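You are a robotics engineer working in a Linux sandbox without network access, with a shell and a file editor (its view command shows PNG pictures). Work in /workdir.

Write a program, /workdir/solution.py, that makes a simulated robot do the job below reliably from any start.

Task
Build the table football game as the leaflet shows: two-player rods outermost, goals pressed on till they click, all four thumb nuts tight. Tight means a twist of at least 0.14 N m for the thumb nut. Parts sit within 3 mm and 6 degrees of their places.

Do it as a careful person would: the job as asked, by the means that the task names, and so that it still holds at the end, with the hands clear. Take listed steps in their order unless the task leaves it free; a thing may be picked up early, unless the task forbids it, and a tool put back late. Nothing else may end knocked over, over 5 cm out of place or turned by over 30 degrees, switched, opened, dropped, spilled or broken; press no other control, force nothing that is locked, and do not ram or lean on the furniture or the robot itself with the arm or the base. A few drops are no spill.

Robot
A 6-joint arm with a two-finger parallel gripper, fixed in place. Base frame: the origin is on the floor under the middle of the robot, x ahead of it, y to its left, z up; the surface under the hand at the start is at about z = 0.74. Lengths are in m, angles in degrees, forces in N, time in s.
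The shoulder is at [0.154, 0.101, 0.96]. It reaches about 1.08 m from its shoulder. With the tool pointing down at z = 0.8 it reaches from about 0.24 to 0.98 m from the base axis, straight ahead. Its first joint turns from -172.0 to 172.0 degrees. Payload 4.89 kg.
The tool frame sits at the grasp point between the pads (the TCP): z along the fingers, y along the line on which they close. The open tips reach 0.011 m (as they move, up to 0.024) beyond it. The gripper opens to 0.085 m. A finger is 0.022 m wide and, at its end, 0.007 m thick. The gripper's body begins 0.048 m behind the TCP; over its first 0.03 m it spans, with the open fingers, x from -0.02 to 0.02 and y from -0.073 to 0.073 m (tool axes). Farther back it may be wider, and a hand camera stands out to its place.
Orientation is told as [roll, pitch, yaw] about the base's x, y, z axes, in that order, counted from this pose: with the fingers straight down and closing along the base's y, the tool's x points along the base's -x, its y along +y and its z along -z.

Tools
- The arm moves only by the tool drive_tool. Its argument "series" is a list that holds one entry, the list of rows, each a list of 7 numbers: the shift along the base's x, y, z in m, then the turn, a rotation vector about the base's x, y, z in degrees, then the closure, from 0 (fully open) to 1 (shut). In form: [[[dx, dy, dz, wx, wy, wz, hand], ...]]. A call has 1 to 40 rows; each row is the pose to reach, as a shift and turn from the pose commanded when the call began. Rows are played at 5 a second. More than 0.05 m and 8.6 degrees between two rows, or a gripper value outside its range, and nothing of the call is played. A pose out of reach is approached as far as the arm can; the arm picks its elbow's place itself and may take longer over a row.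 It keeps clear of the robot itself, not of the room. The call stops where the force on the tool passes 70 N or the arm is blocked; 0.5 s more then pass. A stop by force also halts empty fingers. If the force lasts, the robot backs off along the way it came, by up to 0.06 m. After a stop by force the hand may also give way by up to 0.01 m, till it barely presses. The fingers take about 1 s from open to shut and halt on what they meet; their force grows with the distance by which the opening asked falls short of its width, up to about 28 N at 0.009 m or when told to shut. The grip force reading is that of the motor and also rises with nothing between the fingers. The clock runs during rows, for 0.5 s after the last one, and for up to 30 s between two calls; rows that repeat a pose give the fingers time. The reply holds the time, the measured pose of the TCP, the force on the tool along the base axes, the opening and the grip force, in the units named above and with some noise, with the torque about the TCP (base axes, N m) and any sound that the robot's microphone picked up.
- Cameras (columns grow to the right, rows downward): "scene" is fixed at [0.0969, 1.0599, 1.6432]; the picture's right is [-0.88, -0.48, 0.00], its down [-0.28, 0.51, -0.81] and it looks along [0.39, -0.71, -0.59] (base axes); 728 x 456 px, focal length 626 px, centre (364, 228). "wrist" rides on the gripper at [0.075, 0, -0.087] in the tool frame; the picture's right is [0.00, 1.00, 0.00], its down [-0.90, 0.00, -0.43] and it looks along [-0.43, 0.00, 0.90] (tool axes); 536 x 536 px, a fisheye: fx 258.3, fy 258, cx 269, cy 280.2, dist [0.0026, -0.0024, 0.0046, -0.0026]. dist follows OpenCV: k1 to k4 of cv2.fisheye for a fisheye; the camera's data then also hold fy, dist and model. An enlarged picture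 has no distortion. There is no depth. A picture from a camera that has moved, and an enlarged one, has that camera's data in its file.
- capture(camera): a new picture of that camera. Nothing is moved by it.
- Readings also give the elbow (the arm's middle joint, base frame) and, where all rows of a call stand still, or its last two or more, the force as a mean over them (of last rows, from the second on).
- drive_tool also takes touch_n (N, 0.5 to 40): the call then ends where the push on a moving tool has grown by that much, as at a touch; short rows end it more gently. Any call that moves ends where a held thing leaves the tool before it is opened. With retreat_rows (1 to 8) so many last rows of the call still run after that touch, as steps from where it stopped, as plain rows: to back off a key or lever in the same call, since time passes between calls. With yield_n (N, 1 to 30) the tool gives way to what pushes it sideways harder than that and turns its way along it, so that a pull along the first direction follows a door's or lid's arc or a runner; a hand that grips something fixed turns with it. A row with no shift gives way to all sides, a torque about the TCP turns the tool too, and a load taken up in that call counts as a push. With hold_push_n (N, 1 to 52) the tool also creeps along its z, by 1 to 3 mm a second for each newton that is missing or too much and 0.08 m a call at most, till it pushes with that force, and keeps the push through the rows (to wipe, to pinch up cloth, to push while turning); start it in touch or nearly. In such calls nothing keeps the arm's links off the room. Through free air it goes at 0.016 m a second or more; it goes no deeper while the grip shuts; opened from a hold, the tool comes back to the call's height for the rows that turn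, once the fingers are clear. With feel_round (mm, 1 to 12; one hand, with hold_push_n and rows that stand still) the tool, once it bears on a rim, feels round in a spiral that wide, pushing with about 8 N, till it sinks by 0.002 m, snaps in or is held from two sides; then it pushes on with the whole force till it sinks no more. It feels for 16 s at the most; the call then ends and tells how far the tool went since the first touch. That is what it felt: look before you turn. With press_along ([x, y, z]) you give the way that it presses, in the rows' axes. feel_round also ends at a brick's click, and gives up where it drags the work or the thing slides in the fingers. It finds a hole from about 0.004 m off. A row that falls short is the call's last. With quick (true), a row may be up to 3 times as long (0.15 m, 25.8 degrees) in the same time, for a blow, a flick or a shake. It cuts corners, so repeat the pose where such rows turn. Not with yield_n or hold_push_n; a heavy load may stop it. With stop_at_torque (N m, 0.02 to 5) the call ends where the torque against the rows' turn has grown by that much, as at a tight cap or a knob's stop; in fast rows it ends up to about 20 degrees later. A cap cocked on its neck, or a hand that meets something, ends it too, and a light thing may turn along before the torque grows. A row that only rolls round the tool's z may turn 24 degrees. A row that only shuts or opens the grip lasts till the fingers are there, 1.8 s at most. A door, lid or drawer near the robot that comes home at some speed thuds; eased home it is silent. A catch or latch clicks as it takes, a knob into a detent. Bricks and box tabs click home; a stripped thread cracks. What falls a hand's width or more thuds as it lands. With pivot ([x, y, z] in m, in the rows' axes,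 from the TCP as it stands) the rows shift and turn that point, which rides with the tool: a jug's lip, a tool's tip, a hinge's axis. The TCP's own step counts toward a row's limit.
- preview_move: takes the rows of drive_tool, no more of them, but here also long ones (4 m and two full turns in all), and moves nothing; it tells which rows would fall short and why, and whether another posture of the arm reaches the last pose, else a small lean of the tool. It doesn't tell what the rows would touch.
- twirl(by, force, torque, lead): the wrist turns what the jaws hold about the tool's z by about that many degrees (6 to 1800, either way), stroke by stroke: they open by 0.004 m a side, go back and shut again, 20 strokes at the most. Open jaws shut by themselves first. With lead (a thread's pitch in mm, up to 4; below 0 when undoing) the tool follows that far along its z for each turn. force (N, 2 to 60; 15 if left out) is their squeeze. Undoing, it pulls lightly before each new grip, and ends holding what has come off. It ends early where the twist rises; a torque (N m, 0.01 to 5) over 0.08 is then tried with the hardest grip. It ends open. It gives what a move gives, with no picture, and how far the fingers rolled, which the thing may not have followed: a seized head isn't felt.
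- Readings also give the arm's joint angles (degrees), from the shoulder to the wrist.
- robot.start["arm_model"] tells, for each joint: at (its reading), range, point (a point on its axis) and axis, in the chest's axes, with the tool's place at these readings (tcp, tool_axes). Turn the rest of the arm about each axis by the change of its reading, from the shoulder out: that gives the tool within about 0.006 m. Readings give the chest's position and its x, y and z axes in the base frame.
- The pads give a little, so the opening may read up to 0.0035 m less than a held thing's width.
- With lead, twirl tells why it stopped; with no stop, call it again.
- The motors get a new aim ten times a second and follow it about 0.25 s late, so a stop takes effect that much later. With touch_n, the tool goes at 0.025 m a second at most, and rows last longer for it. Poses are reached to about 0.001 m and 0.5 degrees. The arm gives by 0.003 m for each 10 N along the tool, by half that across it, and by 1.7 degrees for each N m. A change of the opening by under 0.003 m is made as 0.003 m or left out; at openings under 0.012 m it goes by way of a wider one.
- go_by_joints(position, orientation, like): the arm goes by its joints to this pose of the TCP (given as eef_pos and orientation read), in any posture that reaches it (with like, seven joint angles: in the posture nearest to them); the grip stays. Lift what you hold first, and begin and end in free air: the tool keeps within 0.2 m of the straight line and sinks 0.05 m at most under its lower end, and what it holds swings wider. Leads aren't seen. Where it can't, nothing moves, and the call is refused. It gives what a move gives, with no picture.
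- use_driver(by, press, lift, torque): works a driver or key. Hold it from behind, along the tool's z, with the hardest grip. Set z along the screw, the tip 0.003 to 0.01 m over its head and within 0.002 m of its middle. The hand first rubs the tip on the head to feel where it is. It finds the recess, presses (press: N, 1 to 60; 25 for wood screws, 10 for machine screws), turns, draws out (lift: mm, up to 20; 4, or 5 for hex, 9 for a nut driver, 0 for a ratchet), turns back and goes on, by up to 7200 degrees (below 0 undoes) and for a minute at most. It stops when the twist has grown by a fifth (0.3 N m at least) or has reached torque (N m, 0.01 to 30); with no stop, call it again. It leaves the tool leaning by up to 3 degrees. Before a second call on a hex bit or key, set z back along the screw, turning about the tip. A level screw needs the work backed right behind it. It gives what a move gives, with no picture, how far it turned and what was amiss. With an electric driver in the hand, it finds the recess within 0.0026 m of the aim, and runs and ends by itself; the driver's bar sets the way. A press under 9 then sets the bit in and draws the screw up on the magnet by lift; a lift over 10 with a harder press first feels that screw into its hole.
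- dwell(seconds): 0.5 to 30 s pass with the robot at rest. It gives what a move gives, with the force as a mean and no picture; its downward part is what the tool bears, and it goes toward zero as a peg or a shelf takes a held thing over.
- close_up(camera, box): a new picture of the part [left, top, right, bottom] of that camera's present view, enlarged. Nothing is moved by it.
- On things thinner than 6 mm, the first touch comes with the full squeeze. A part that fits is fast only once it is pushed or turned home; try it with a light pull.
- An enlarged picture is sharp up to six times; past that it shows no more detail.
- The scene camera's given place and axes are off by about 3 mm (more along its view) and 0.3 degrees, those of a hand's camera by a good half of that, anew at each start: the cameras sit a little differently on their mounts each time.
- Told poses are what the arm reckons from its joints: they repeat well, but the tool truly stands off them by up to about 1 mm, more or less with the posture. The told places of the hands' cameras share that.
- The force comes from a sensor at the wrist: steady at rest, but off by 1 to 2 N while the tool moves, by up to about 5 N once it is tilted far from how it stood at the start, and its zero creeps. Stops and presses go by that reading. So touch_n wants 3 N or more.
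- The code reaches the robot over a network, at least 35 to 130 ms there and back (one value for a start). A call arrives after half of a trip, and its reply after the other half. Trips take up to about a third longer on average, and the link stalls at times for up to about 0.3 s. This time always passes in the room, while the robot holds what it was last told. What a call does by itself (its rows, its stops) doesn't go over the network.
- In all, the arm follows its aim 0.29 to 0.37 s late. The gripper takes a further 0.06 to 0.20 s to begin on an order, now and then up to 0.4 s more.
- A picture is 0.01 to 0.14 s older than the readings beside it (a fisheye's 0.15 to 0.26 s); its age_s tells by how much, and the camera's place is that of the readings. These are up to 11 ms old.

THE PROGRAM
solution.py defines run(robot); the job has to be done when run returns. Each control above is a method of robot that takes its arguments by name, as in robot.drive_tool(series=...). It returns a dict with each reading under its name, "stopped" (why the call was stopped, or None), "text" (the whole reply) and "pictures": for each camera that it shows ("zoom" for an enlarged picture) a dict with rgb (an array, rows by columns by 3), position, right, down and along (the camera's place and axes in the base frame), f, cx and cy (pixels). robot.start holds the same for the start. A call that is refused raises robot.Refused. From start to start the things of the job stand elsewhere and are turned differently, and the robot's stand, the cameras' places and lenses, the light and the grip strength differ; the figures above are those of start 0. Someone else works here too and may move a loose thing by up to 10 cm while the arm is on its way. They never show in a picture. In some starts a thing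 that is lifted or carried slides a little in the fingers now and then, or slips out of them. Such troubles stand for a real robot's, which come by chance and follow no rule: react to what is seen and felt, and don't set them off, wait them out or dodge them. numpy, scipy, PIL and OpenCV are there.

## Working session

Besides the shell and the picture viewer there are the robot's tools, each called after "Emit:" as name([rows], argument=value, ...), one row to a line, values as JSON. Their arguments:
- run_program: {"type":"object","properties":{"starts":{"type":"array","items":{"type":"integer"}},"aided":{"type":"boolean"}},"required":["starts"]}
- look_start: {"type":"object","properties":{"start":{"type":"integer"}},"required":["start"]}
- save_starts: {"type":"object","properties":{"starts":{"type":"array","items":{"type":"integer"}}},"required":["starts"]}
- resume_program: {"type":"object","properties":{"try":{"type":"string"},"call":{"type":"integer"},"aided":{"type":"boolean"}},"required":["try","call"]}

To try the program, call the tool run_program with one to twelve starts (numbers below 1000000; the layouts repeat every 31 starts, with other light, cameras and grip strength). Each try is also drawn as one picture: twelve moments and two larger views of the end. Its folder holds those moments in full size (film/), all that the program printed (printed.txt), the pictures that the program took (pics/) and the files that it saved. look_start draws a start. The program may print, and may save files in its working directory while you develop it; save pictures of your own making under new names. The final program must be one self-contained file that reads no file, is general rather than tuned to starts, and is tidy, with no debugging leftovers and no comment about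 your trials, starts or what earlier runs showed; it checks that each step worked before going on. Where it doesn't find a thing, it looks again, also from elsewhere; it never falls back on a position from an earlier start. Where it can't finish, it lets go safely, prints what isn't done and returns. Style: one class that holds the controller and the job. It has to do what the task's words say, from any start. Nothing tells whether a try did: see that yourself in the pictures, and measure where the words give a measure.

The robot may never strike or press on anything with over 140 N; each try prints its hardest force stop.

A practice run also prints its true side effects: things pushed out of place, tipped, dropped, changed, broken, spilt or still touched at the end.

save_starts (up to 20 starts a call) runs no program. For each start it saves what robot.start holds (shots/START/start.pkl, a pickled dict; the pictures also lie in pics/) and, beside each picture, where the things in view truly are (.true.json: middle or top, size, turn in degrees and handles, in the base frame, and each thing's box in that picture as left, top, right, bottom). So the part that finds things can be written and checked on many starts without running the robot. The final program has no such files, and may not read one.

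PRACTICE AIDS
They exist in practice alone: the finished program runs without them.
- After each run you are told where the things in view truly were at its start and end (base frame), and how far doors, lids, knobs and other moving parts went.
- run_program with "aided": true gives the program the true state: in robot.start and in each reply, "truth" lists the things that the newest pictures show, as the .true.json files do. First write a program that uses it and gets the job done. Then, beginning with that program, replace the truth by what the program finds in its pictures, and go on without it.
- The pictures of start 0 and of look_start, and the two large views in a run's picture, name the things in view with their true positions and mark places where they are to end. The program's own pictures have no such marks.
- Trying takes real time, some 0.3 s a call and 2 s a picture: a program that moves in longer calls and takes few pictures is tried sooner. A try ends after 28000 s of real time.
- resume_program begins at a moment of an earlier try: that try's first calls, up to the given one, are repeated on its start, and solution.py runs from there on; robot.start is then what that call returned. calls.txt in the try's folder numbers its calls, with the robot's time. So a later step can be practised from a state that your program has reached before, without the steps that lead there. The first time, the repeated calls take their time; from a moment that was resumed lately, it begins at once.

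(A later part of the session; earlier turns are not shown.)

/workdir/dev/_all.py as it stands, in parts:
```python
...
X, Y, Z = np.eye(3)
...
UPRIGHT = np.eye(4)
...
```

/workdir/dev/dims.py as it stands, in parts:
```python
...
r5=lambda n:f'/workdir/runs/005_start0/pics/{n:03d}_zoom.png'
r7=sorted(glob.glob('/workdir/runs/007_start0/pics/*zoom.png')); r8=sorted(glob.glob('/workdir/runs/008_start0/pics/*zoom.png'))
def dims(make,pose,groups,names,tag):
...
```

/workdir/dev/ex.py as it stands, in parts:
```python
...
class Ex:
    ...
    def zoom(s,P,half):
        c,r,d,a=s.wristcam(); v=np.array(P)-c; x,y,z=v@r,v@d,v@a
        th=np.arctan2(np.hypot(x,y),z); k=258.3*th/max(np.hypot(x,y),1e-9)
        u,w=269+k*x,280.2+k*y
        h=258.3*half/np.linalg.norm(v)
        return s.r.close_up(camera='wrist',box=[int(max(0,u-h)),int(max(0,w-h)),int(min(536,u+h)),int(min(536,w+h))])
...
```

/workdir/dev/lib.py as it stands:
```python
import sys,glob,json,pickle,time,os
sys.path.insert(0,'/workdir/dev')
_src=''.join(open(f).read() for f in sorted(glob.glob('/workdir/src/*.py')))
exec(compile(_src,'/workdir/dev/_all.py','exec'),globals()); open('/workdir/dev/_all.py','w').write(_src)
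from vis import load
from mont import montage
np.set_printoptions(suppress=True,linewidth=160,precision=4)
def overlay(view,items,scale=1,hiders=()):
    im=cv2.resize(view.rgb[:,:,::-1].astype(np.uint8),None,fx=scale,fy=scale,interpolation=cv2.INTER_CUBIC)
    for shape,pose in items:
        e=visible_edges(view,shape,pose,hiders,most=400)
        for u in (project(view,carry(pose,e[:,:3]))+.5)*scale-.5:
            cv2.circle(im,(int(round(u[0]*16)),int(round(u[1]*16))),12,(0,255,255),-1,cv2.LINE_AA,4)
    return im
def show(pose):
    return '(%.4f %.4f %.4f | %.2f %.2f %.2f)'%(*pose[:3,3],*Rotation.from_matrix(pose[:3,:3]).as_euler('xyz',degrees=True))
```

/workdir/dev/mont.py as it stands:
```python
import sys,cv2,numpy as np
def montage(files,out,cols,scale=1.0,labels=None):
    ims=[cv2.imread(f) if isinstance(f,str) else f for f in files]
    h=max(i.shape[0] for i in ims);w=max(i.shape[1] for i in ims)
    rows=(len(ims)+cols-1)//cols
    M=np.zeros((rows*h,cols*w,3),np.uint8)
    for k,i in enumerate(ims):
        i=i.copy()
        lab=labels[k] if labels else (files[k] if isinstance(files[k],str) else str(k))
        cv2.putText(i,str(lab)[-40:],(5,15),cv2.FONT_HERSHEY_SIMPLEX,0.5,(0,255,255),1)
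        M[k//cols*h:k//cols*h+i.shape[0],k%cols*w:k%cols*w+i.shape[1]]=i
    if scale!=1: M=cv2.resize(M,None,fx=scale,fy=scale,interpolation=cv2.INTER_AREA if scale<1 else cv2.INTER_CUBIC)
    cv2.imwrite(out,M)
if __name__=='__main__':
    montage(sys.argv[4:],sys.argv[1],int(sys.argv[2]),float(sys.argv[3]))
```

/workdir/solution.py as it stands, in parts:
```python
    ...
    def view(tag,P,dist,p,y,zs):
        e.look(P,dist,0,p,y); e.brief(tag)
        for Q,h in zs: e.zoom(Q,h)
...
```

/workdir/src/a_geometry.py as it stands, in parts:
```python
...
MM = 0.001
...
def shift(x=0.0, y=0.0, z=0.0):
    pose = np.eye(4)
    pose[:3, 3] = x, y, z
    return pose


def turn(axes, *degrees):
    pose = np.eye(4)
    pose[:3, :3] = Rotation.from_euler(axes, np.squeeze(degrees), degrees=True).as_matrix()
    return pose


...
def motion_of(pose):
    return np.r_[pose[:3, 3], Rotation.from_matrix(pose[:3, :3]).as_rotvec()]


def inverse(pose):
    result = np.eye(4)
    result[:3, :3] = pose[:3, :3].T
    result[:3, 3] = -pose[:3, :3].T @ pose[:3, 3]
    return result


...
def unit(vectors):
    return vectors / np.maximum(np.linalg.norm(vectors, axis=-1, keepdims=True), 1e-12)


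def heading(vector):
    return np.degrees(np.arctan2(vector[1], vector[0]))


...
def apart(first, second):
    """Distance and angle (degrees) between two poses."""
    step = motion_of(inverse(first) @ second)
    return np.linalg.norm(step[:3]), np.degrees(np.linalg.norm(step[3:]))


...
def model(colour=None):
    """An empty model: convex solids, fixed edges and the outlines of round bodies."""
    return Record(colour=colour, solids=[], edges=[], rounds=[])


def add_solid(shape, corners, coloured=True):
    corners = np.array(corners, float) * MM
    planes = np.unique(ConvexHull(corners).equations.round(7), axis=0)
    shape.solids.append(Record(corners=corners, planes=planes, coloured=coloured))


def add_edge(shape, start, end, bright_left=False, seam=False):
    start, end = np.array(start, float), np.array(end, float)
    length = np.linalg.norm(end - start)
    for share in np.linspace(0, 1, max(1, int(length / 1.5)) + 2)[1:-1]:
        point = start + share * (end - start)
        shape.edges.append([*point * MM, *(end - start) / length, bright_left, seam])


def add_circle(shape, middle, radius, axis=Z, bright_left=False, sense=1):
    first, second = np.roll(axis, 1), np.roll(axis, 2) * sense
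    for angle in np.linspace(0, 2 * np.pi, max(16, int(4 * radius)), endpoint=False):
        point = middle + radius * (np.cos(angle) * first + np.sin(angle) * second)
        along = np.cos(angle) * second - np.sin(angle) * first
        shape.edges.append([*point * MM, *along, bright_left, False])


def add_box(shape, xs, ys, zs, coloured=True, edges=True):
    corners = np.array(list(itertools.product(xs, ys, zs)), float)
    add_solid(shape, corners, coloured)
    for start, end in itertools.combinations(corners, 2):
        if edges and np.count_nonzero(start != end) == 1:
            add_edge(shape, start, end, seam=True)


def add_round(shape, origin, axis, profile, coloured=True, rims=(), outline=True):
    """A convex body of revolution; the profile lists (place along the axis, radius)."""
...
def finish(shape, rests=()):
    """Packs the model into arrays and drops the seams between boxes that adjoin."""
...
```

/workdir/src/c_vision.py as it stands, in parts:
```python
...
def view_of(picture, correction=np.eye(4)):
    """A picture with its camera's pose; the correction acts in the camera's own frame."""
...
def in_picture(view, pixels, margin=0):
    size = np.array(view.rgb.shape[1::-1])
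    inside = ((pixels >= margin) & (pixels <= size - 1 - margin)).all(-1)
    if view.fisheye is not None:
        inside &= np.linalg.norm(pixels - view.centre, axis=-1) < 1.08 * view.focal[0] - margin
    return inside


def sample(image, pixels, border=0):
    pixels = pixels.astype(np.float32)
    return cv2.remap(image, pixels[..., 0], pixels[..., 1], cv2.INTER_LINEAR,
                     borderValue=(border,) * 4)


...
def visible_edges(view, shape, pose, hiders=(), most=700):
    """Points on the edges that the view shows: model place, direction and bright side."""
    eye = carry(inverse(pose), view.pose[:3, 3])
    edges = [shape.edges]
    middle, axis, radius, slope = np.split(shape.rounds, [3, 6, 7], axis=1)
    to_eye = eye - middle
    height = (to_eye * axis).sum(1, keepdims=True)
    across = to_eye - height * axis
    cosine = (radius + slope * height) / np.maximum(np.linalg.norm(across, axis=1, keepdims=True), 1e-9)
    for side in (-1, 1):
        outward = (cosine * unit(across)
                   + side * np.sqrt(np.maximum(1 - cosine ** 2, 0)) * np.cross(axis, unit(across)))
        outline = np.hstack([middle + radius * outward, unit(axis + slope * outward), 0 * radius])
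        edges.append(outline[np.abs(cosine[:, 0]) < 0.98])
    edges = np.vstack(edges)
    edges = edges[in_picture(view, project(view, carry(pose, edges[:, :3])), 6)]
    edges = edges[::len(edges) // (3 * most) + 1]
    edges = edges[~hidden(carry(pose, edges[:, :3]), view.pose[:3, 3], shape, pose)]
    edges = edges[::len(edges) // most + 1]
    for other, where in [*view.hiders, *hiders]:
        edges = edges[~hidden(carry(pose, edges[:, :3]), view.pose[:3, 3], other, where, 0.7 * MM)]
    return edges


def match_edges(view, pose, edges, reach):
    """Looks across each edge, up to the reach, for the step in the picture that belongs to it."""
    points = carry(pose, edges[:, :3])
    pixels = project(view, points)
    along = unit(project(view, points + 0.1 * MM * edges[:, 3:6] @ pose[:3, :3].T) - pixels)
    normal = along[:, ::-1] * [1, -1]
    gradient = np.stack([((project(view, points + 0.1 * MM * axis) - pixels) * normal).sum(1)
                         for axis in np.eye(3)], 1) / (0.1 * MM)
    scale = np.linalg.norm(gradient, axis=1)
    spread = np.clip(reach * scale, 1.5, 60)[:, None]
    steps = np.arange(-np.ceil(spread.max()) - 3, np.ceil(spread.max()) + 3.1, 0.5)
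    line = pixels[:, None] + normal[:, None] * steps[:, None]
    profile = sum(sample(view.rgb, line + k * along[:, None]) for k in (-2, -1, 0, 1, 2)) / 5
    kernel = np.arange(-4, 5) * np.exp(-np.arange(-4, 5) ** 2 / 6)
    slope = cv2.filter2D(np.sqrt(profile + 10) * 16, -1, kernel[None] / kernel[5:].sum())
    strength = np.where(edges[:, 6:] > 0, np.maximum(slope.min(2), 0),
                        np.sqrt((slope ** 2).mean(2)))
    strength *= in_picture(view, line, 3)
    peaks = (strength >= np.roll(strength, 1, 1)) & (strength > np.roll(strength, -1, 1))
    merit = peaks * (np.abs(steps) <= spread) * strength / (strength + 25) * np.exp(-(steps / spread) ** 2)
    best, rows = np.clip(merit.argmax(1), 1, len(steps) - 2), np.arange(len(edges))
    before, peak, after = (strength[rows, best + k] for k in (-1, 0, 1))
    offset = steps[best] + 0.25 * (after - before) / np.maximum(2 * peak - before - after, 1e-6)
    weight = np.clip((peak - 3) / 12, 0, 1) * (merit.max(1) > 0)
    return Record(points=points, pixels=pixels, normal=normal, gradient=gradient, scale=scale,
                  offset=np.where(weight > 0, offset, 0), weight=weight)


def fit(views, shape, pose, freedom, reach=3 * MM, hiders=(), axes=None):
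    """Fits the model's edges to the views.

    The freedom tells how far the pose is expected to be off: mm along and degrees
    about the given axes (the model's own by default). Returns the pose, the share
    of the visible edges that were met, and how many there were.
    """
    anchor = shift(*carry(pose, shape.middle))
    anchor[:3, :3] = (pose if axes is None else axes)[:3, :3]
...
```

View /workdir/dev/m1.png

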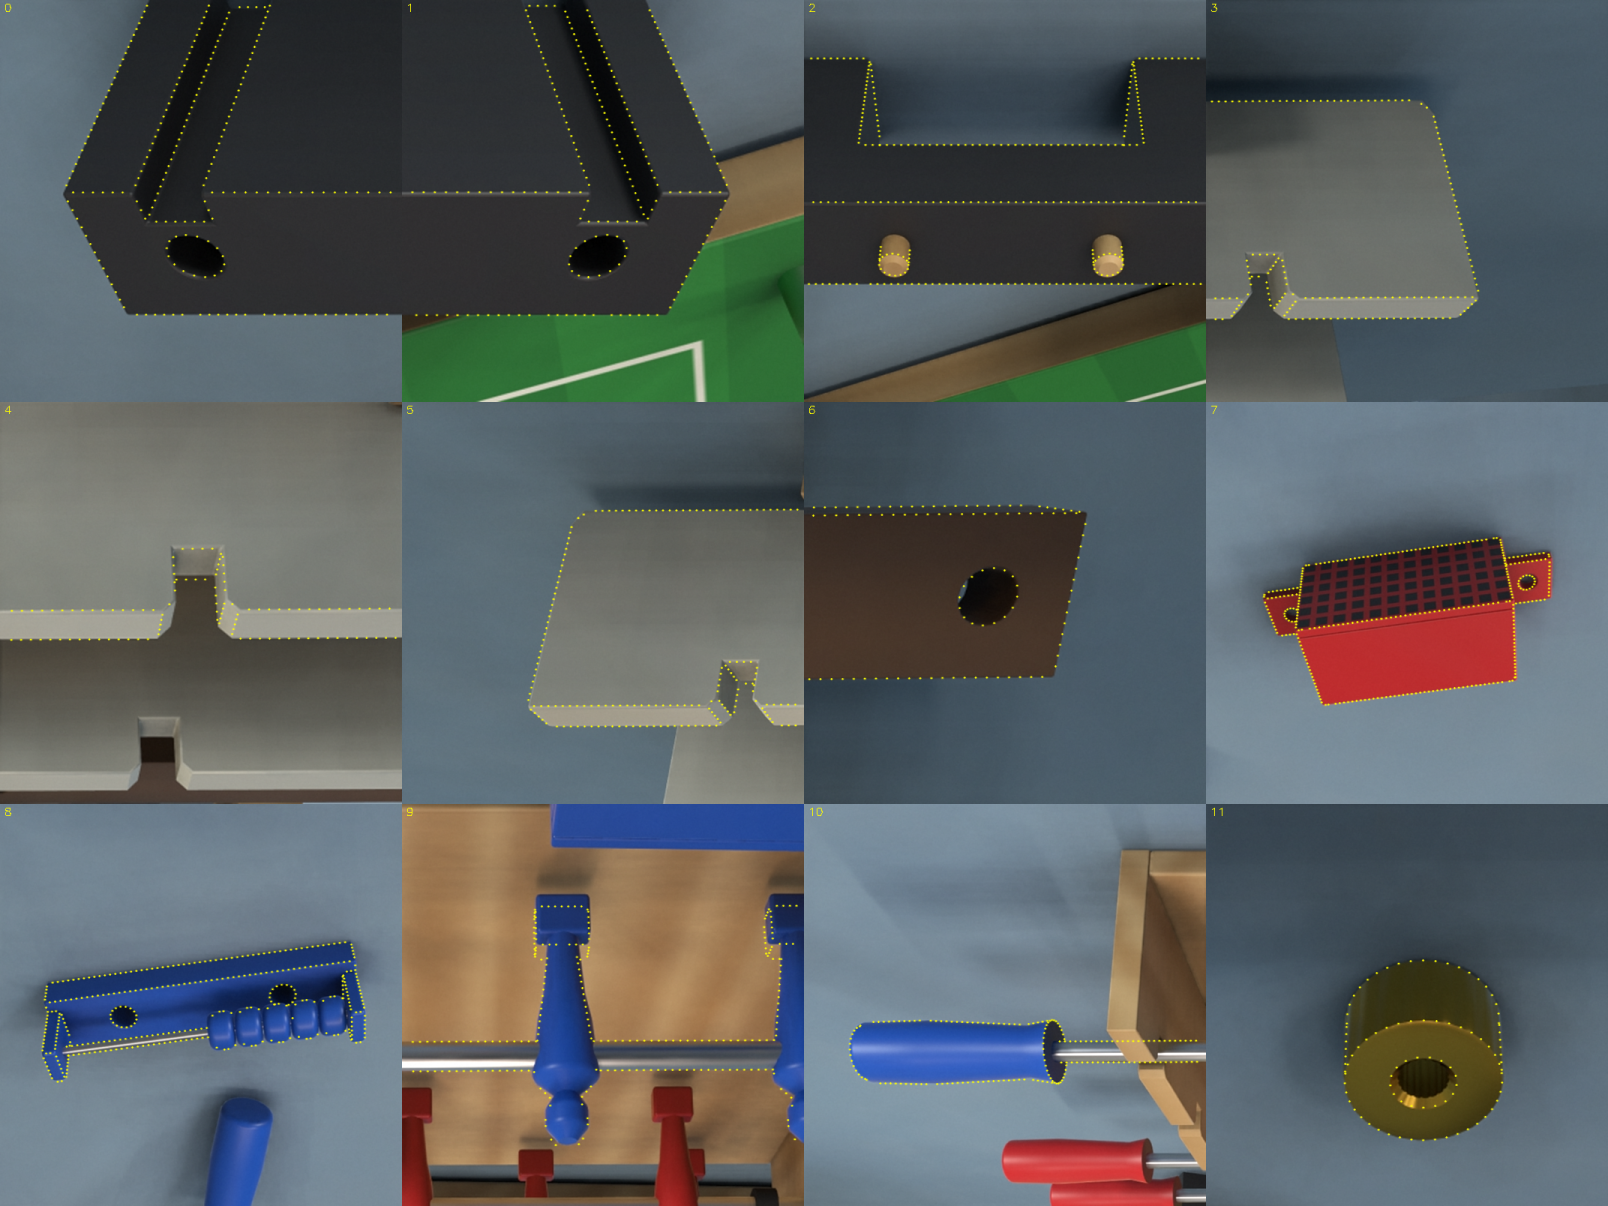

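```bash
cd /workdir/dev && cat > dims2.py <<'E'
from dims import *
import dims as D
def pm(a=129.3,b=78.4,p=98.6,q=41.4,r=23.3,sx=144,sy=88,top=72,px=176,py=41,ph=6,bx=194,by=102,gx=155,th=20):
    shape = model('green'); w=.8
    add_box(shape, (-bx, bx), (-by, by), (-th, 0))
    lines = [((0, -b), (0, b))]
    for s in (-1, 1):
        add_edge(shape,(gx*s,-by,0),(gx*s,by,0))
        lines += [((-a, b * s), (a, b * s)), ((a * s, -b), (a * s, b)), ((p * s, -q), (p * s, q)),
                  ((p * s, q), (a * s, q)), ((p * s, -q), (a * s, -q))]
        add_circle(shape, np.zeros(3), r + w * s, bright_left=True, sense=s)
        for t in (-1, 1):
            add_round(shape, np.array([sx * s, sy * t, 0]), Z, [(0, 3), (top-1, 3),(top,2)],rims=[2])
            add_round(shape, np.array([px * s, py * t, 0]), Z, [(0, 2.5), (ph-1, 2.5),(ph,1.5)],rims=[2])
    for line in lines:
        for start, end in (line, line[::-1]):
            start, end = np.array([*start, 0.0]), np.array([*end, 0.0])
            along = unit(end - start); aside = w * np.cross(along, Z)
            add_edge(shape, start + aside + 2 * along, end + aside - 2 * along, bright_left=True)
    return finish(shape, [UPRIGHT])
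r6=sorted(glob.glob('/workdir/runs/006_start0/pics/*zoom.png'))
P=shift(.6618,-.159,.7594)@turn('z',-90+.07)
ims=dims(pm,P,[r7[0:3],[r5(58)],[r5(60)],[r5(9)],[r5(70)],[r6[0]],[r6[1]],[r6[3]],[r6[8]],[r6[10]]],'sx sy top px py ph bx by gx th'.split(),'pitch')[:4]
def rod(colour='blue',players=(-50,0,50),foot=-34,ft=-27,fx=3.5,fy=5.5,r0=2.7,r1=5.5,r2=6.8,z2=5,neck=10.5,rn=2.5,rh=4.3,head=21,h0=7.5,h1=8.6,h2=9,h3=7.7,h4=9,rc=5.3):
    shape = model(colour);grip=-114
    add_round(shape, np.zeros(3), Y, [(grip, 3), (120, 3)], coloured=False, rims=[1])
    add_round(shape, np.zeros(3), Y, [(-168, h0), (-165, h1), (-146, h2), (grip - 7, h3)], rims=[0])
    add_round(shape, np.zeros(3), Y, [(grip - 7, h3), (grip, h4)], rims=[1])
    for s in (-1, 1): add_round(shape, 63 * s * Y, Y, [(-3, rc), (3, rc)], coloured=False, rims=[0, 1])
    for y in players:
        add_box(shape, (-fx, fx), (y - fy, y + fy), (foot, ft))
        add_round(shape, y * Y, Z, [(ft, r0), (-4, r1), (z2, r2), (neck, rn)])
        add_round(shape, y * Y, Z, [(neck, rn), (head - 7.5, rh), (head - 4, rh), (head, 1.5)])
    return finish(shape)
ims+=dims(rod,shift(.62,.242,.786)@turn('z',-86)@shift(y=.024),[r7[26:28],[r5(58)],[r5(65)],[r5(63)],[r5(56)]],'foot ft fx fy r0 r1 r2 z2 neck rn rh head h0 h1 h2 h3 h4 rc'.split(),'rod')[:2]
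ims+=dims(partial(rod,'red'),shift(.629,.092,.786)@turn('z',-86)@shift(y=.024),[r7[20:22],r7[23:25],[r5(58)],[r5(65)]],'foot ft fx fy r0 r1 r2 z2 neck rn rh head h0 h1 h2 h3 h4 rc'.split(),'rod')[:1]
ims+=dims(lambda pl=38:rod('red',(-pl,pl)),shift(.626,.142,.786)@turn('z',-86)@shift(y=.024),[[r5(58)],[r5(63)],[r5(60)]],['pl'],'rod')[:1]
montage(ims,'/workdir/dev/m1.png',4,.7)
E
python3 dims2.py
```

```text
pitch (0.6609 -0.1586 0.7605 | -0.15 0.26 -89.99) 0.91 1337
pitch (0.6614 -0.1596 0.7606 | -0.05 -0.41 -89.90) 0.9 480
pitch (0.6608 -0.1584 0.7614 | -0.28 0.24 -89.94) 0.85 639
pitch (0.6617 -0.1581 0.7583 | -0.24 0.06 -89.93) 0.76 573
pitch (0.6613 -0.1584 0.7591 | -0.28 -0.12 -89.98) 0.91 612
pitch (0.6622 -0.1586 0.7597 | -0.05 -0.08 -89.93) 0.94 559
pitch (0.6617 -0.1587 0.7590 | -0.28 0.06 -89.95) 0.93 611
pitch (0.6616 -0.1591 0.7595 | -0.09 0.25 -89.97) 0.89 558
pitch (0.6622 -0.1588 0.7598 | -0.27 -0.02 -89.92) 0.9 559
pitch (0.6620 -0.1586 0.7593 | -0.12 0.06 -89.88) 0.93 559
pitch {'sx': 144.66, 'sy': 88.1, 'top': 72.99, 'px': 175.55, 'py': 41.26, 'ph': 7.46, 'bx': 194.49, 'by': 101.66, 'gx': 155.67, 'th': 19.58}
rod (0.6435 0.2451 0.7889 | -0.41 -0.34 -86.67) 0.9 360
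rod (0.6433 0.2444 0.7874 | -0.07 -0.11 -86.18) 0.81 593
rod (0.6434 0.2444 0.7882 | 0.44 0.01 -86.34) 0.79 564
rod (0.6440 0.2448 0.7873 | -0.06 -0.12 -86.19) 0.77 591
rod (0.6439 0.2436 0.7880 | 0.01 0.34 -85.95) 0.85 428
rod {'foot': -36.5, 'ft': -27.1, 'fx': 2.32, 'fy': 5.6, 'r0': 3.12, 'r1': 4.46, 'r2': 6.59, 'z2': 5.12, 'neck': 8.65, 'rn': 2.44, 'rh': 4.29, 'head': 19.46, 'h0': 8.34, 'h1': 8.56, 'h2': 8.64, 'h3': 7.23, 'h4': 8.81, 'rc': 5.23}
rod (0.6541 0.0941 0.7890 | -0.30 -0.03 -85.86) 0.87 397
rod (0.6532 0.0948 0.7886 | -0.20 -0.73 -86.16) 0.92 369
rod (0.6535 0.0941 0.7874 | 0.09 0.14 -86.15) 0.78 668
rod (0.6538 0.0949 0.7879 | 0.28 -0.03 -85.99) 0.8 638
rod {'foot': -36.12, 'ft': -27.04, 'fx': 2.46, 'fy': 5.59, 'r0': 3.11, 'r1': 5.26, 'r2': 6.11, 'z2': 5.14, 'neck': 8.97, 'rn': 2.62, 'rh': 4.44, 'head': 19.47, 'h0': 8.08, 'h1': 8.45, 'h2': 8.62, 'h3': 7.19, 'h4': 8.82, 'rc': 5.28}
rod (0.6502 0.1441 0.7869 | 0.05 0.06 -86.17) 0.68 530
rod (0.6498 0.1444 0.7881 | -0.29 -0.18 -86.09) 0.62 530
rod (0.6509 0.1426 0.7864 | -0.19 0.01 -86.39) 0.46 636
rod {'pl': 37.75}
```

View /workdir/dev/m1.png

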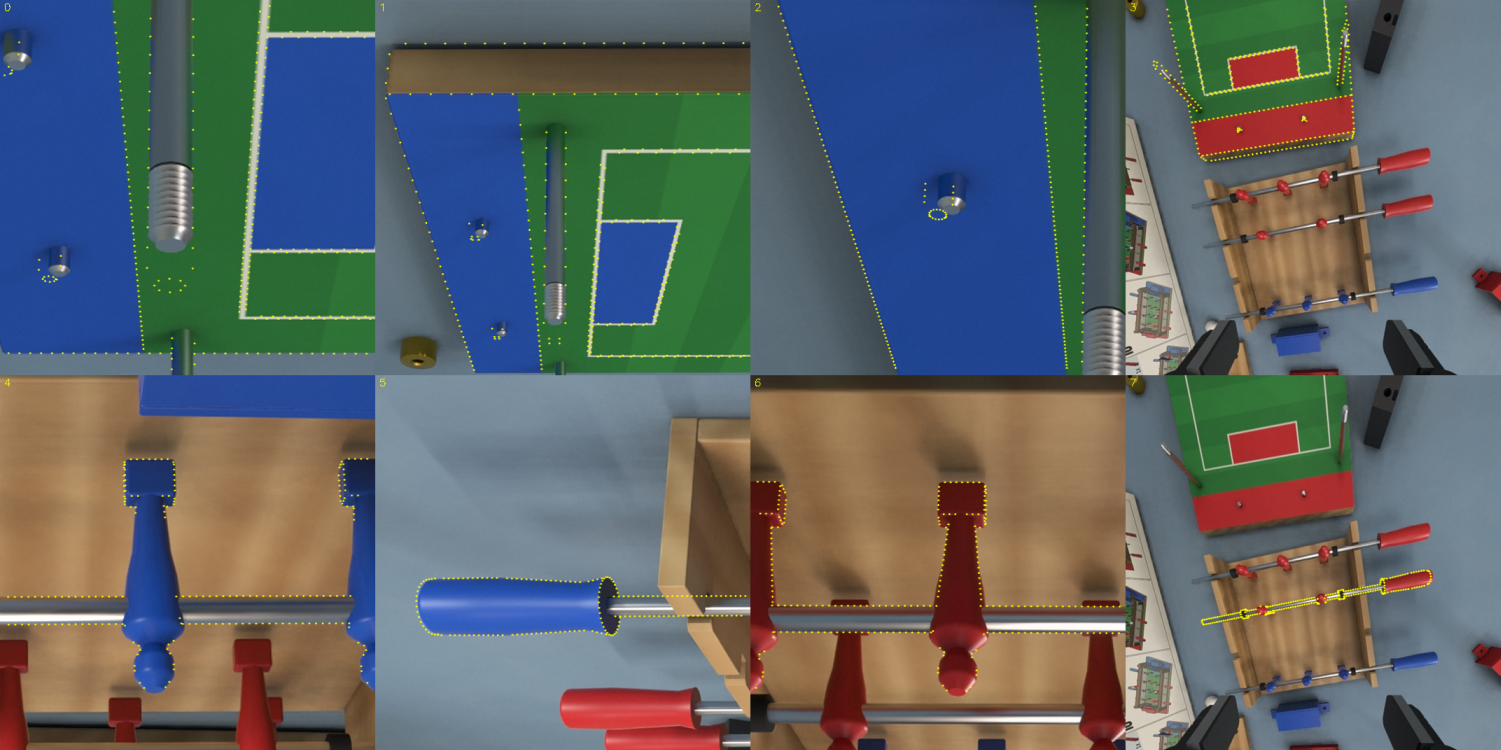

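```bash
cd /workdir/dev && python3 - <<'E'
s=open('dims2.py').read()
s=s[:s.index('def rod')].replace('top=72,px=176','top=68,px=174').replace('sx=144,','sx=144.7,').replace('th=20','th=18')
s=s.replace("[r7[0:3],","[r7[0:3],r7[3:5],").replace("[:4]","[:5]")
s+="montage(ims,'/workdir/dev/m1.png',5,.6)"
exec(s)
E
```

```text
pitch (0.6614 -0.1585 0.7601 | -0.05 0.26 -90.02) 0.99 1332
pitch (0.6623 -0.1587 0.7597 | 0.55 -0.04 -90.03) 0.97 320
pitch (0.6612 -0.1595 0.7605 | -0.21 -0.36 -89.98) 0.92 475
pitch (0.6618 -0.1585 0.7612 | -0.35 -0.16 -89.97) 0.94 641
pitch (0.6621 -0.1581 0.7582 | -0.26 0.05 -89.93) 0.81 569
pitch (0.6613 -0.1584 0.7588 | -0.33 -0.10 -89.98) 0.9 606
pitch (0.6621 -0.1585 0.7594 | -0.02 -0.09 -89.92) 0.96 555
pitch (0.6617 -0.1589 0.7588 | -0.28 0.15 -89.88) 0.94 607
pitch (0.6616 -0.1592 0.7592 | -0.06 0.27 -89.98) 0.92 553
pitch (0.6622 -0.1588 0.7595 | -0.23 0.01 -89.92) 0.92 555
pitch (0.6621 -0.1586 0.7590 | -0.12 0.05 -89.88) 0.96 554
pitch {'sx': 144.77, 'sy': 88.15, 'top': 67.56, 'px': 173.42, 'py': 40.93, 'ph': 6.37, 'bx': 194.73, 'by': 101.78, 'gx': 155.78, 'th': 17.2}
```

View /workdir/dev/m1.png

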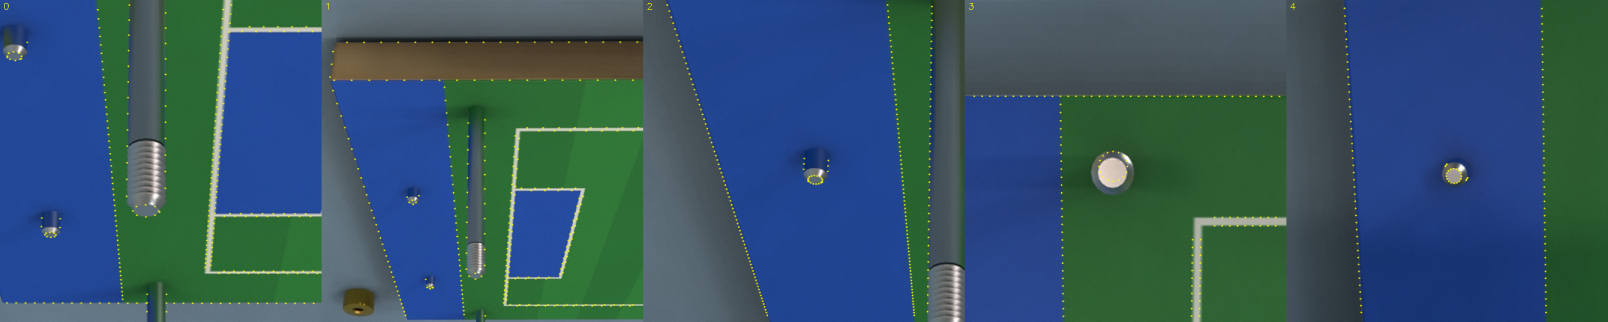

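```bash
cd /workdir
cd dev && python3 - <<'E'
from dims import *
def pm(a1=129.5,a2=129.5,b1=78.5,b2=78.5,p1=98.8,p2=98.8,q1=41.5,q2=41.5,r=23.4,c=0.,cy=0.,w=.8):
    shape = model('green')
    add_box(shape, (-195, 195), (-102, 102), (-17.5, 0))
    lines = [((c, -b2), (c, b1))]
    for s,a,b,p in ((-1,a2,b2,p2), (1,a1,b1,p1)):
        add_edge(shape,(156*s,-102,0),(156*s,102,0))
        lines += [((-a, b * s), (a, b * s)), ((a * s, -b), (a * s, b)), ((p * s, -q2), (p * s, q1)),
                  ((p * s, q1), (a * s, q1)), ((p * s, -q2), (a * s, -q2))]
        add_circle(shape, np.array([c,cy,0]), r + w * s, bright_left=True, sense=s)
        for t in (-1, 1):
            add_round(shape, np.array([145 * s, 88 * t, 0]), Z, [(0, 3), (67, 3),(68,2)],rims=[2])
    for line in lines:
        for start, end in (line, line[::-1]):
            start, end = np.array([*start, 0.0]), np.array([*end, 0.0])
            along = unit(end - start); aside = w * np.cross(along, Z)
            add_edge(shape, start + aside + 2 * along, end + aside - 2 * along, bright_left=True)
    return finish(shape, [UPRIGHT])
r6=sorted(glob.glob('/workdir/runs/006_start0/pics/*zoom.png'))
P=shift(.6618,-.159,.7594)@turn('z',-90+.07)
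dims(pm,P,[r7[0:3],[r5(58)],[r5(60)]]+[[f] for f in r6],'a1 a2 b1 b2 p1 p2 q1 q2 r c cy w'.split(),'pitch')
E
```

```text
pitch (0.6627 -0.1584 0.7588 | 0.07 0.12 -90.01) 0.8 1249
pitch (0.6615 -0.1602 0.7600 | -0.10 -0.43 -89.93) 0.94 697
pitch (0.6618 -0.1586 0.7592 | -0.11 0.02 -89.97) 0.83 612
pitch (0.6621 -0.1587 0.7589 | 0.03 -0.02 -89.96) 0.97 543
pitch (0.6622 -0.1586 0.7583 | -0.30 0.01 -90.00) 0.95 594
pitch (0.6617 -0.1592 0.7587 | 0.08 -0.03 -89.96) 0.98 547
pitch (0.6615 -0.1589 0.7585 | -0.01 0.11 -89.95) 0.94 542
pitch (0.6617 -0.1584 0.7586 | -0.03 0.05 -89.99) 0.94 544
pitch (0.6618 -0.1592 0.7586 | 0.01 0.16 -89.88) 0.86 479
pitch (0.6622 -0.1592 0.7589 | -0.16 0.07 -89.82) 0.87 479
pitch (0.6619 -0.1586 0.7589 | -0.15 0.07 -89.83) 0.85 481
pitch (0.6620 -0.1589 0.7589 | -0.18 0.09 -89.92) 0.94 542
pitch (0.6624 -0.1597 0.7587 | -0.02 0.00 -89.84) 0.97 544
pitch (0.6620 -0.1588 0.7584 | -0.07 0.12 -89.88) 0.97 542
pitch (0.6619 -0.1589 0.7590 | 0.09 0.15 -89.95) 0.91 501
pitch {'a1': 129.81, 'a2': 129.78, 'b1': 78.27, 'b2': 78.88, 'p1': 99.02, 'p2': 98.66, 'q1': 41.27, 'q2': 41.71, 'r': 23.35, 'c': 0.13, 'cy': -0.29, 'w': 1.39}
```

```bash
cd /workdir && python3 - <<'E'
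s=open('src/c_vision.py').read()
a=s.index("    spread = np.clip(reach * scale"); b=s.index("def fit(")
s=s[:a]+'''    spread = np.maximum(reach * scale, 1.5)[:, None]
    is_line = edges[:, 6:] > 0
    stride = np.maximum(np.maximum(spread / 18, 0.5), is_line * 0.3 * MM * scale[:, None])
    steps = np.arange(-26, 27) * stride
    across = pixels[:, None] + normal[:, None] * steps[..., None]
    profile = sum(sample(view.rgb, across + k * along[:, None]) for k in (-2, -1, 0, 1, 2)) / 5
    taps = np.arange(-7, 8)
    step_kernel = taps * np.exp(-taps ** 2 / 6)
    line_kernel = (1 - taps ** 2 / 7) * np.exp(-taps ** 2 / 14)
    step = cv2.filter2D(np.sqrt(profile + 10) * 16, -1, step_kernel[None] / step_kernel[8:].sum())
    line = cv2.filter2D(profile.min(2), -1, (line_kernel - line_kernel.mean())[None] / 4)
    strength = np.where(is_line, line - 8, np.sqrt((step ** 2).mean(2))).clip(0)
    strength *= in_picture(view, across, 4)
    peaks = (strength >= np.roll(strength, 1, 1)) & (strength > np.roll(strength, -1, 1))
    merit = peaks * (np.abs(steps) <= spread) * strength / (strength + 25) * np.exp(-(steps / spread) ** 2)
    best, rows = np.clip(merit.argmax(1), 1, 51), np.arange(len(edges))
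    before, peak, after = (strength[rows, best + k] for k in (-1, 0, 1))
    offset = steps[rows, best] + stride[:, 0] * (after - before) / np.maximum(4 * peak - 2 * (before + after), 1e-6)
    weight = np.clip((peak - 3) / 12, 0, 1) * (merit.max(1) > 0)
    return Record(points=points, pixels=pixels, normal=normal, gradient=gradient, scale=scale,
                  offset=np.where(weight > 0, offset, 0), weight=weight)


'''+s[b:]
s=s.replace("model place, direction and bright side","place, direction, and whether it is a white line")
open('src/c_vision.py','w').write(s)
s=open('src/a_geometry.py').read()
s=s.replace("bright_left=False, seam=False","line=False, seam=False").replace("bright_left, seam]","line, seam]")
s=s.replace("axis=Z, bright_left=False, sense=1","axis=Z, line=False").replace("np.roll(axis, 2) * sense","np.roll(axis, 2)").replace("bright_left, False]","line, False]")
open('src/a_geometry.py','w').write(s)
E
cd dev && python3 - <<'E'
from dims import *
def pm(a1=129.5,a2=129.5,b1=78.5,b2=78.5,p1=98.8,p2=98.8,q1=41.5,q2=41.5,r=23.4,c=0.,cy=0.):
    shape = model('green')
    add_box(shape, (-195, 195), (-102, 102), (-17.5, 0))
    lines = [((c, -b2), (c, b1))]
    add_circle(shape, np.array([c,cy,0]), r,line=True)
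    for s,a,b,p in ((-1,a2,b2,p2), (1,a1,b1,p1)):
        add_edge(shape,(156*s,-102,0),(156*s,102,0))
        lines += [((-a, b * s), (a, b * s)), ((a * s, -b), (a * s, b)), ((p * s, -q2), (p * s, q1)),
                  ((p * s, q1), (a * s, q1)), ((p * s, -q2), (a * s, -q2))]
        for t in (-1, 1):
            add_round(shape, np.array([145 * s, 88 * t, 0]), Z, [(0, 3), (67, 3),(68,2)],rims=[2])
    for start,end in lines:
            add_edge(shape, (*start,0), (*end,0), line=True)
    return finish(shape, [UPRIGHT])
r6=sorted(glob.glob('/workdir/runs/006_start0/pics/*zoom.png'))
P=shift(.6618,-.159,.7594)@turn('z',-90+.07)
dims(pm,P,[r7[0:3],r7[3:5],[r5(58)],[r5(60)]]+[[f] for f in r6],'a1 a2 b1 b2 p1 p2 q1 q2 r c cy w'.split(),'pitch')
E
```

```text
pitch (0.6619 -0.1583 0.7600 | -0.11 0.30 -90.01) 0.96 992
pitch (0.6623 -0.1585 0.7582 | 0.91 -0.23 -89.98) 0.89 195
pitch (0.6614 -0.1602 0.7603 | -0.14 -0.55 -89.96) 0.92 558
pitch (0.6623 -0.1588 0.7619 | 0.00 -0.27 -89.97) 0.91 523
pitch (0.6620 -0.1588 0.7589 | 0.05 0.00 -89.96) 0.97 594
pitch (0.6621 -0.1587 0.7584 | -0.32 0.03 -89.96) 0.93 669
pitch (0.6616 -0.1592 0.7587 | 0.07 -0.00 -89.97) 0.97 599
pitch (0.6615 -0.1590 0.7585 | 0.00 0.15 -89.94) 0.91 592
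pitch (0.6616 -0.1584 0.7586 | -0.02 0.06 -89.98) 0.98 595
pitch (0.6617 -0.1589 0.7586 | 0.02 0.04 -89.88) 0.92 499
pitch (0.6622 -0.1591 0.7588 | -0.17 0.02 -89.87) 0.97 498
pitch (0.6619 -0.1588 0.7589 | -0.15 0.16 -89.86) 0.91 500
pitch (0.6620 -0.1590 0.7590 | -0.17 0.11 -89.93) 0.91 593
pitch (0.6624 -0.1598 0.7588 | -0.02 0.00 -89.85) 0.96 595
pitch (0.6620 -0.1588 0.7585 | -0.10 0.14 -89.88) 0.96 592
pitch (0.6620 -0.1590 0.7590 | 0.05 0.18 -89.95) 0.96 531
pitch {'a1': 129.56, 'a2': 129.62, 'b1': 78.41, 'b2': 78.72, 'p1': 98.84, 'p2': 98.9, 'q1': 41.36, 'q2': 41.66, 'r': 23.36, 'c': 0.08, 'cy': -0.16}
```

```bash
cd /workdir && cat > src/b_models.py <<'E'


UPRIGHT = np.eye(4)
BOARD, WALL, RAIL = 20, 50, 10                  # heights
STUD_X, STUD_Y, STUD_TOP = 145, 88, 68
PIN_X, PIN_Y, PIN_TOP = 173.6, 41, 6.4
NOTCHES, NOTCH_DEPTH = (-96, -32, 32, 96), 10
ROD_HEIGHT = WALL - NOTCH_DEPTH + 3


def pitch_model():
    """The board: x runs from the red end to the blue one, z = 0 is its top."""
    shape = model('green')
    add_box(shape, (-156, 156), (-102, 102), (-BOARD, 0), edges=False)
    add_circle(shape, -0.15 * Y, 23.4, line=True)
    lines = [((0, -78), (0, 78)), ((-129, 78.4), (129, 78.4)), ((-129, -78.7), (129, -78.7))]
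    for s in (-1, 1):
        add_box(shape, (156 * s, 195 * s), (-102, 102), (-BOARD, 0), coloured=False, edges=False)
        add_edge(shape, (156 * s, -102, 0), (156 * s, 102, 0))
        add_edge(shape, (195 * s, -102, 0), (195 * s, 102, 0))
        add_edge(shape, (-195, 102 * s, 0), (195, 102 * s, 0))
        lines += [((129.6 * s, -78), (129.6 * s, 78)), ((98.9 * s, -41), (98.9 * s, 41)),
                  ((100 * s, 41.35), (128 * s, 41.35)), ((100 * s, -41.65), (128 * s, -41.65))]
        for t in (-1, 1):
            add_round(shape, np.array([STUD_X * s, STUD_Y * t, 0]), Z, [(0, 3), (STUD_TOP, 3)],
                      coloured=False, outline=False)
    for start, end in lines:
        add_edge(shape, (*start, 0), (*end, 0), line=True)
    return finish(shape, [UPRIGHT])


def end_wall_model():
    """Along y, standing on z = 0; the grooves for the side walls face +x."""
    shape = model('black')
    add_box(shape, (-11, 11), (-30, 30), (32, WALL))
    for s in (-1, 1):
        add_box(shape, (-11, 11), (30 * s, 83.45 * s), (0, WALL))
        add_box(shape, (-11, 6), (83.45 * s, 92.55 * s), (0, WALL))
        add_box(shape, (-11, 11), (92.55 * s, 101.9 * s), (0, WALL))
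        add_round(shape, 22 * s * Y, Z, [(WALL, 3), (WALL + 6, 3)], coloured=False, rims=[1])
        for z in (0, WALL):
            add_circle(shape, np.array([0, STUD_Y * s, z]), 3.8)
    return finish(shape, [UPRIGHT, turn('y', 90), turn('y', -90)])


def side_wall_model():
    """Along x, standing on z = 0."""
    shape = model('white')
    end, floor = 138.5, WALL - NOTCH_DEPTH
    cuts = [-end] + [notch + s * 3.7 for notch in NOTCHES for s in (-1, 1)] + [end]
    add_box(shape, (-end, end), (-4, 4), (0, floor), edges=False)
    outline = [(end - 3, 0), (3 - end, 0), (-end, 3)]
    for left, right in zip(cuts[::2], cuts[1::2]):
        add_box(shape, (left, right), (-4, 4), (floor - 1, WALL), edges=False)
        outline += ([(left, WALL)] if left == -end else
                    [(left, floor), (left, WALL - 2), (left + 2, WALL)])
        outline += ([(right, WALL), (right, 3)] if right == end else
                    [(right - 2, WALL), (right, WALL - 2), (right, floor)])
    for (x0, z0), (x1, z1) in zip(outline, outline[1:] + outline[:1]):
        add_edge(shape, (x0, -4, z0), (x0, 4, z0))
        for y in (-4, 4):
            add_edge(shape, (x0, y, z0), (x1, y, z1))
    return finish(shape, [UPRIGHT, turn('x', 90)])


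def rail_model():
    """Along x, lying on z = 0."""
    shape = model('brown')
    add_box(shape, (-156, 156), (-11, 11), (0, RAIL))
    for z in (0, RAIL):
        for x, radius in ((-STUD_X, 3.8), (0, 6), (STUD_X, 3.8)):
            add_circle(shape, np.array([x, 0, z]), radius)
    return finish(shape, [UPRIGHT, turn('x', 90)])


def goal_model(colour):
    """Along y, standing on z = 0; its mouth faces +x."""
    shape = model(colour)
    add_box(shape, (-16, 16), (-30, 30), (31, 34))
    add_box(shape, (-16, -13), (-30, 30), (0, 31))
    for s in (-1, 1):
        add_box(shape, (-16, 16), (30 * s, 33 * s), (0, 34))
        add_box(shape, (-8, 8), (33 * s, 49 * s), (0, 4))
        for z in (0, 4):
            add_circle(shape, np.array([0, PIN_Y * s, z]), 2.85)
    return finish(shape, [UPRIGHT, turn('y', 90), turn('y', -90), turn('y', 180)])


def score_bar_model(colour):
    """Along y, standing on z = 0; the beads are at +y."""
    shape = model(colour)
    add_box(shape, (-8, 8), (-42, 42), (0, 9))
    for s in (-1, 1):
        add_box(shape, (-5, 5), (38.5 * s, 42 * s), (9, 26))
        for z in (0, 9):
            add_circle(shape, np.array([0, 22 * s, z]), 3.55)
    add_round(shape, 20 * Z, Y, [(-38.5, 1.2), (2, 1.2)], coloured=False)
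    for k in range(5):
        add_round(shape, 20 * Z + (5.4 + 7.35 * k) * Y, Y, [(-3.3, 3.5), (-1.6, 5), (1.6, 5), (3.3, 3.5)])
    return finish(shape, [UPRIGHT, turn('y', 90), turn('y', -90)])


def rod_model(colour, players):
    """Along y, its handle at -y; the origin is on the axis, amid the players."""
    shape = model(colour)
    origin = np.zeros(3)
    add_round(shape, origin, Y, [(-114, 3), (120, 3)], coloured=False, rims=[1])
    add_round(shape, origin, Y, [(-168, 8.1), (-165, 8.5), (-146, 8.7), (-121, 7.2)], rims=[0])
    add_round(shape, origin, Y, [(-121, 7.2), (-114, 8.8)], rims=[1])
    for s in (-1, 1):
        add_round(shape, 63 * s * Y, Y, [(-3, 5.25), (3, 5.25)], coloured=False, rims=[0, 1])
    for y in players:
        add_box(shape, (-3, 3), (y - 5.6, y + 5.6), (-36, -27))
        add_round(shape, y * Y, Z, [(-27, 3.1), (-4, 5.4), (5, 6.3), (9, 2.5)])
        add_round(shape, y * Y, Z, [(9, 2.5), (12, 4.35), (15.5, 4.35), (19.4, 1.5)])
    standing = turn('x', 12.8) if len(players) == 2 else UPRIGHT
    return finish(shape, [standing, turn('y', 90), turn('y', -90)])


def nut_model():
    shape = model('brass')
    add_round(shape, np.zeros(3), Z, [(0, 10.05), (12, 10.05)], rims=[0, 1])
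    for z in (0, 12):
        add_circle(shape, z * Z, 4.25)
    return finish(shape, [UPRIGHT, turn('x', 90)])


def ball_model():
    shape = model('white')
    angles = np.radians(np.arange(-80, 81, 10))
    add_round(shape, np.zeros(3), Z, list(zip(10 * np.sin(angles), 10 * np.cos(angles))))
    return finish(shape, [UPRIGHT])


def tip_reach(opening):
    """How far the fingertips reach beyond the TCP (m)."""
    return np.sqrt(0.05715 ** 2 - (opening / 2 - 0.0054) ** 2) - 0.0329


def hand_model(opening):
    """The gripper with its camera and the wrist, in the tool's frame."""
    shape = model()
    gap, tip = opening / MM / 2, tip_reach(opening) / MM
    for s in (-1, 1):
        add_box(shape, (-11, 11), (gap * s, (gap + 7.5) * s), (tip - 38, tip), edges=False)
        add_box(shape, (-8, 8), ((gap + 7) * s, (gap + 14) * s), (tip - 45, tip - 6), edges=False)
        links = [(13.5, gap + 1, tip - 42), (13.5, gap + 13, tip - 39), (13.5, gap + 30, tip - 45),
                 (18, 5, -80), (18, gap * 0.8 + 3, tip - 58), (10, 62 + gap / 4, -66), (10, 68, -95)]
        add_solid(shape, [(x * t, y * s, z) for x, y, z in links for t in (-1, 1)])
    add_solid(shape, [(x * t, y * s, z) for x, y, z in ((18, 22, -50), (18, 43, -80), (18, 43, -105))
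                      for s in (-1, 1) for t in (-1, 1)])
    add_round(shape, np.zeros(3), Z, [(-290, 44), (-180, 44), (-102, 39)], outline=False)
    add_box(shape, (-58, -30), (-18, 18), (-126, -86), edges=False)
    add_box(shape, (30, 99), (-18, 18), (-130, -92), edges=False)
    return finish(shape)
E
cat > src/e_arm.py <<'E'


# -------------------------------------------------------------------- arm

DOWN = turn('y', 180)                   # the tool's axes at orientation [0, 0, 0]
TABLE = 0.74
FULL_OPENING = 0.085
FIRST_JOINT = np.array([0.06, 0.0, 0.96])
SIDE_OFFSET, WRIST_LINK, TOOL_LENGTH, ARM_LENGTH = 0.1336, 0.0997, 0.2423, 0.817
ROLL_LIMIT = 170


def wrist_of(place, pointing):
    """The frame from which the last joint counts, and how far the arm is stretched."""
    wrist = place - TOOL_LENGTH * pointing - FIRST_JOINT
    first = np.arctan2(wrist[1], wrist[0]) - np.arcsin(min(1, SIDE_OFFSET / np.hypot(*wrist[:2])))
    back = unit(np.cross([-np.sin(first), np.cos(first), 0], pointing))
    frame = shift(*place)
    frame[:3, :3] = np.array([back, np.cross(pointing, back), pointing]).T
    joint = wrist + WRIST_LINK * back
    return frame, np.hypot(joint @ [np.cos(first), np.sin(first), 0], joint[2])


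def roll_of(pose):
    frame, _ = wrist_of(pose[:3, 3], pose[:3, 2])
    return heading(pose[:3, 0] @ frame[:3, :3])


def reachable(pose, roll_limit=ROLL_LIMIT):
    _, stretch = wrist_of(pose[:3, 3], pose[:3, 2])
    return 0.22 < stretch < ARM_LENGTH - 0.012 and abs(roll_of(pose)) < roll_limit


def tool_pose(place, yaw=0.0, pitch=0.0):
    return shift(*place) @ turn('yz', pitch, yaw) @ DOWN


def path(start, end, stride, swing):
    """Poses along the straight line, turning the way that the last joint allows."""
    rolls = roll_of(start), roll_of(end)
    count = max(1, int(np.linalg.norm(end[:3, 3] - start[:3, 3]) / stride + 0.999))
    while True:
        poses = [start]
        for share in np.linspace(0, 1, count + 1)[1:]:
            place, pointing = (start[:3, k] + share * (end[:3, k] - start[:3, k]) for k in (3, 2))
            roll = rolls[0] + share * (rolls[1] - rolls[0])
            poses.append(wrist_of(place, unit(pointing))[0] @ turn('z', roll))
        widest = max(apart(*pair)[1] for pair in zip(poses, poses[1:]))
        if widest <= swing:
            return poses[1:]
        count = max(count + 1, int(count * min(widest / swing, 4)))
E
cat > src/f_control.py <<'E'


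class TableFootball:
    """The controller and the job."""

    def __init__(self, robot):
        self.robot = robot
        self.reading = robot.start
        self.aim = self.tool()
        self.opening = FULL_OPENING
        self.correction = np.eye(4)
        self.mount = inverse(self.aim) @ view_of(robot.start['pictures']['wrist']).told

    # ------------------------------------------------------------- moving

    def tool(self):
        return shift(*self.reading['eef_pos']) @ turn('xyz', *self.reading['orientation']) @ DOWN

    def drive(self, poses, **options):
        """Plays the poses as rows. Returns whether the last of them was reached."""
        closure = float(np.clip(1 - self.opening / FULL_OPENING, 0, 1))
        while poses:
            rows = []
            for pose in poses[:40]:
                swing = np.degrees(motion_of(pose @ inverse(self.aim))[3:])
                if np.linalg.norm(swing) > 170:
                    break
                rows.append([*map(float, np.r_[pose[:3, 3] - self.aim[:3, 3], swing]), closure])
            self.reading = self.robot.drive_tool(series=[rows], **options)
            self.aim, poses = poses[len(rows) - 1], poses[len(rows):]
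            distance, angle = apart(self.aim, self.tool())
            if self.reading['stopped'] or distance > 0.02 or angle > 4:
                self.aim = self.tool()
                return False
        return True

    def move(self, pose, stride=0.045, swing=8.0, rest=0, **options):
        return self.drive(path(self.aim, pose, stride, swing) + [pose] * rest, **options)
E
cat > dev/build.sh <<'E'
#!/bin/bash
# build.sh [tail file] : concatenates the sources (and an optional test tail) into solution.py
cd /workdir; cat src/*.py $1 > solution.py
E
chmod +x dev/build.sh
cat > dev/t_survey.py <<'E'

def run(robot):
    import time
    g=TableFootball(robot)
    g.move(shift(z=1.04-g.aim[2,3])@g.aim)
    for y in (0.58,0.24,-0.10,-0.46):
        g.move(tool_pose([0.63,y,1.03],-90,8),stride=0.09,swing=20,rest=2,quick=True)
        print(g.reading['time'],g.reading['eef_pos'],g.reading['orientation'],g.reading['joint angles'],roll_of(g.aim),g.reading['stopped'])
        robot.capture(camera='wrist')
    for yaw in (-150,-60,30,120):
        g.move(tool_pose([0.66,-0.1,0.99],yaw,0),stride=0.09,swing=20,rest=2,quick=True)
        print(g.reading['time'],g.reading['eef_pos'],g.reading['orientation'],g.reading['joint angles'],roll_of(g.aim),g.reading['stopped'])
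        robot.close_up(camera='wrist',box=[99,40,439,380])
E
dev/build.sh dev/t_survey.py
```

```text
(no output)
```

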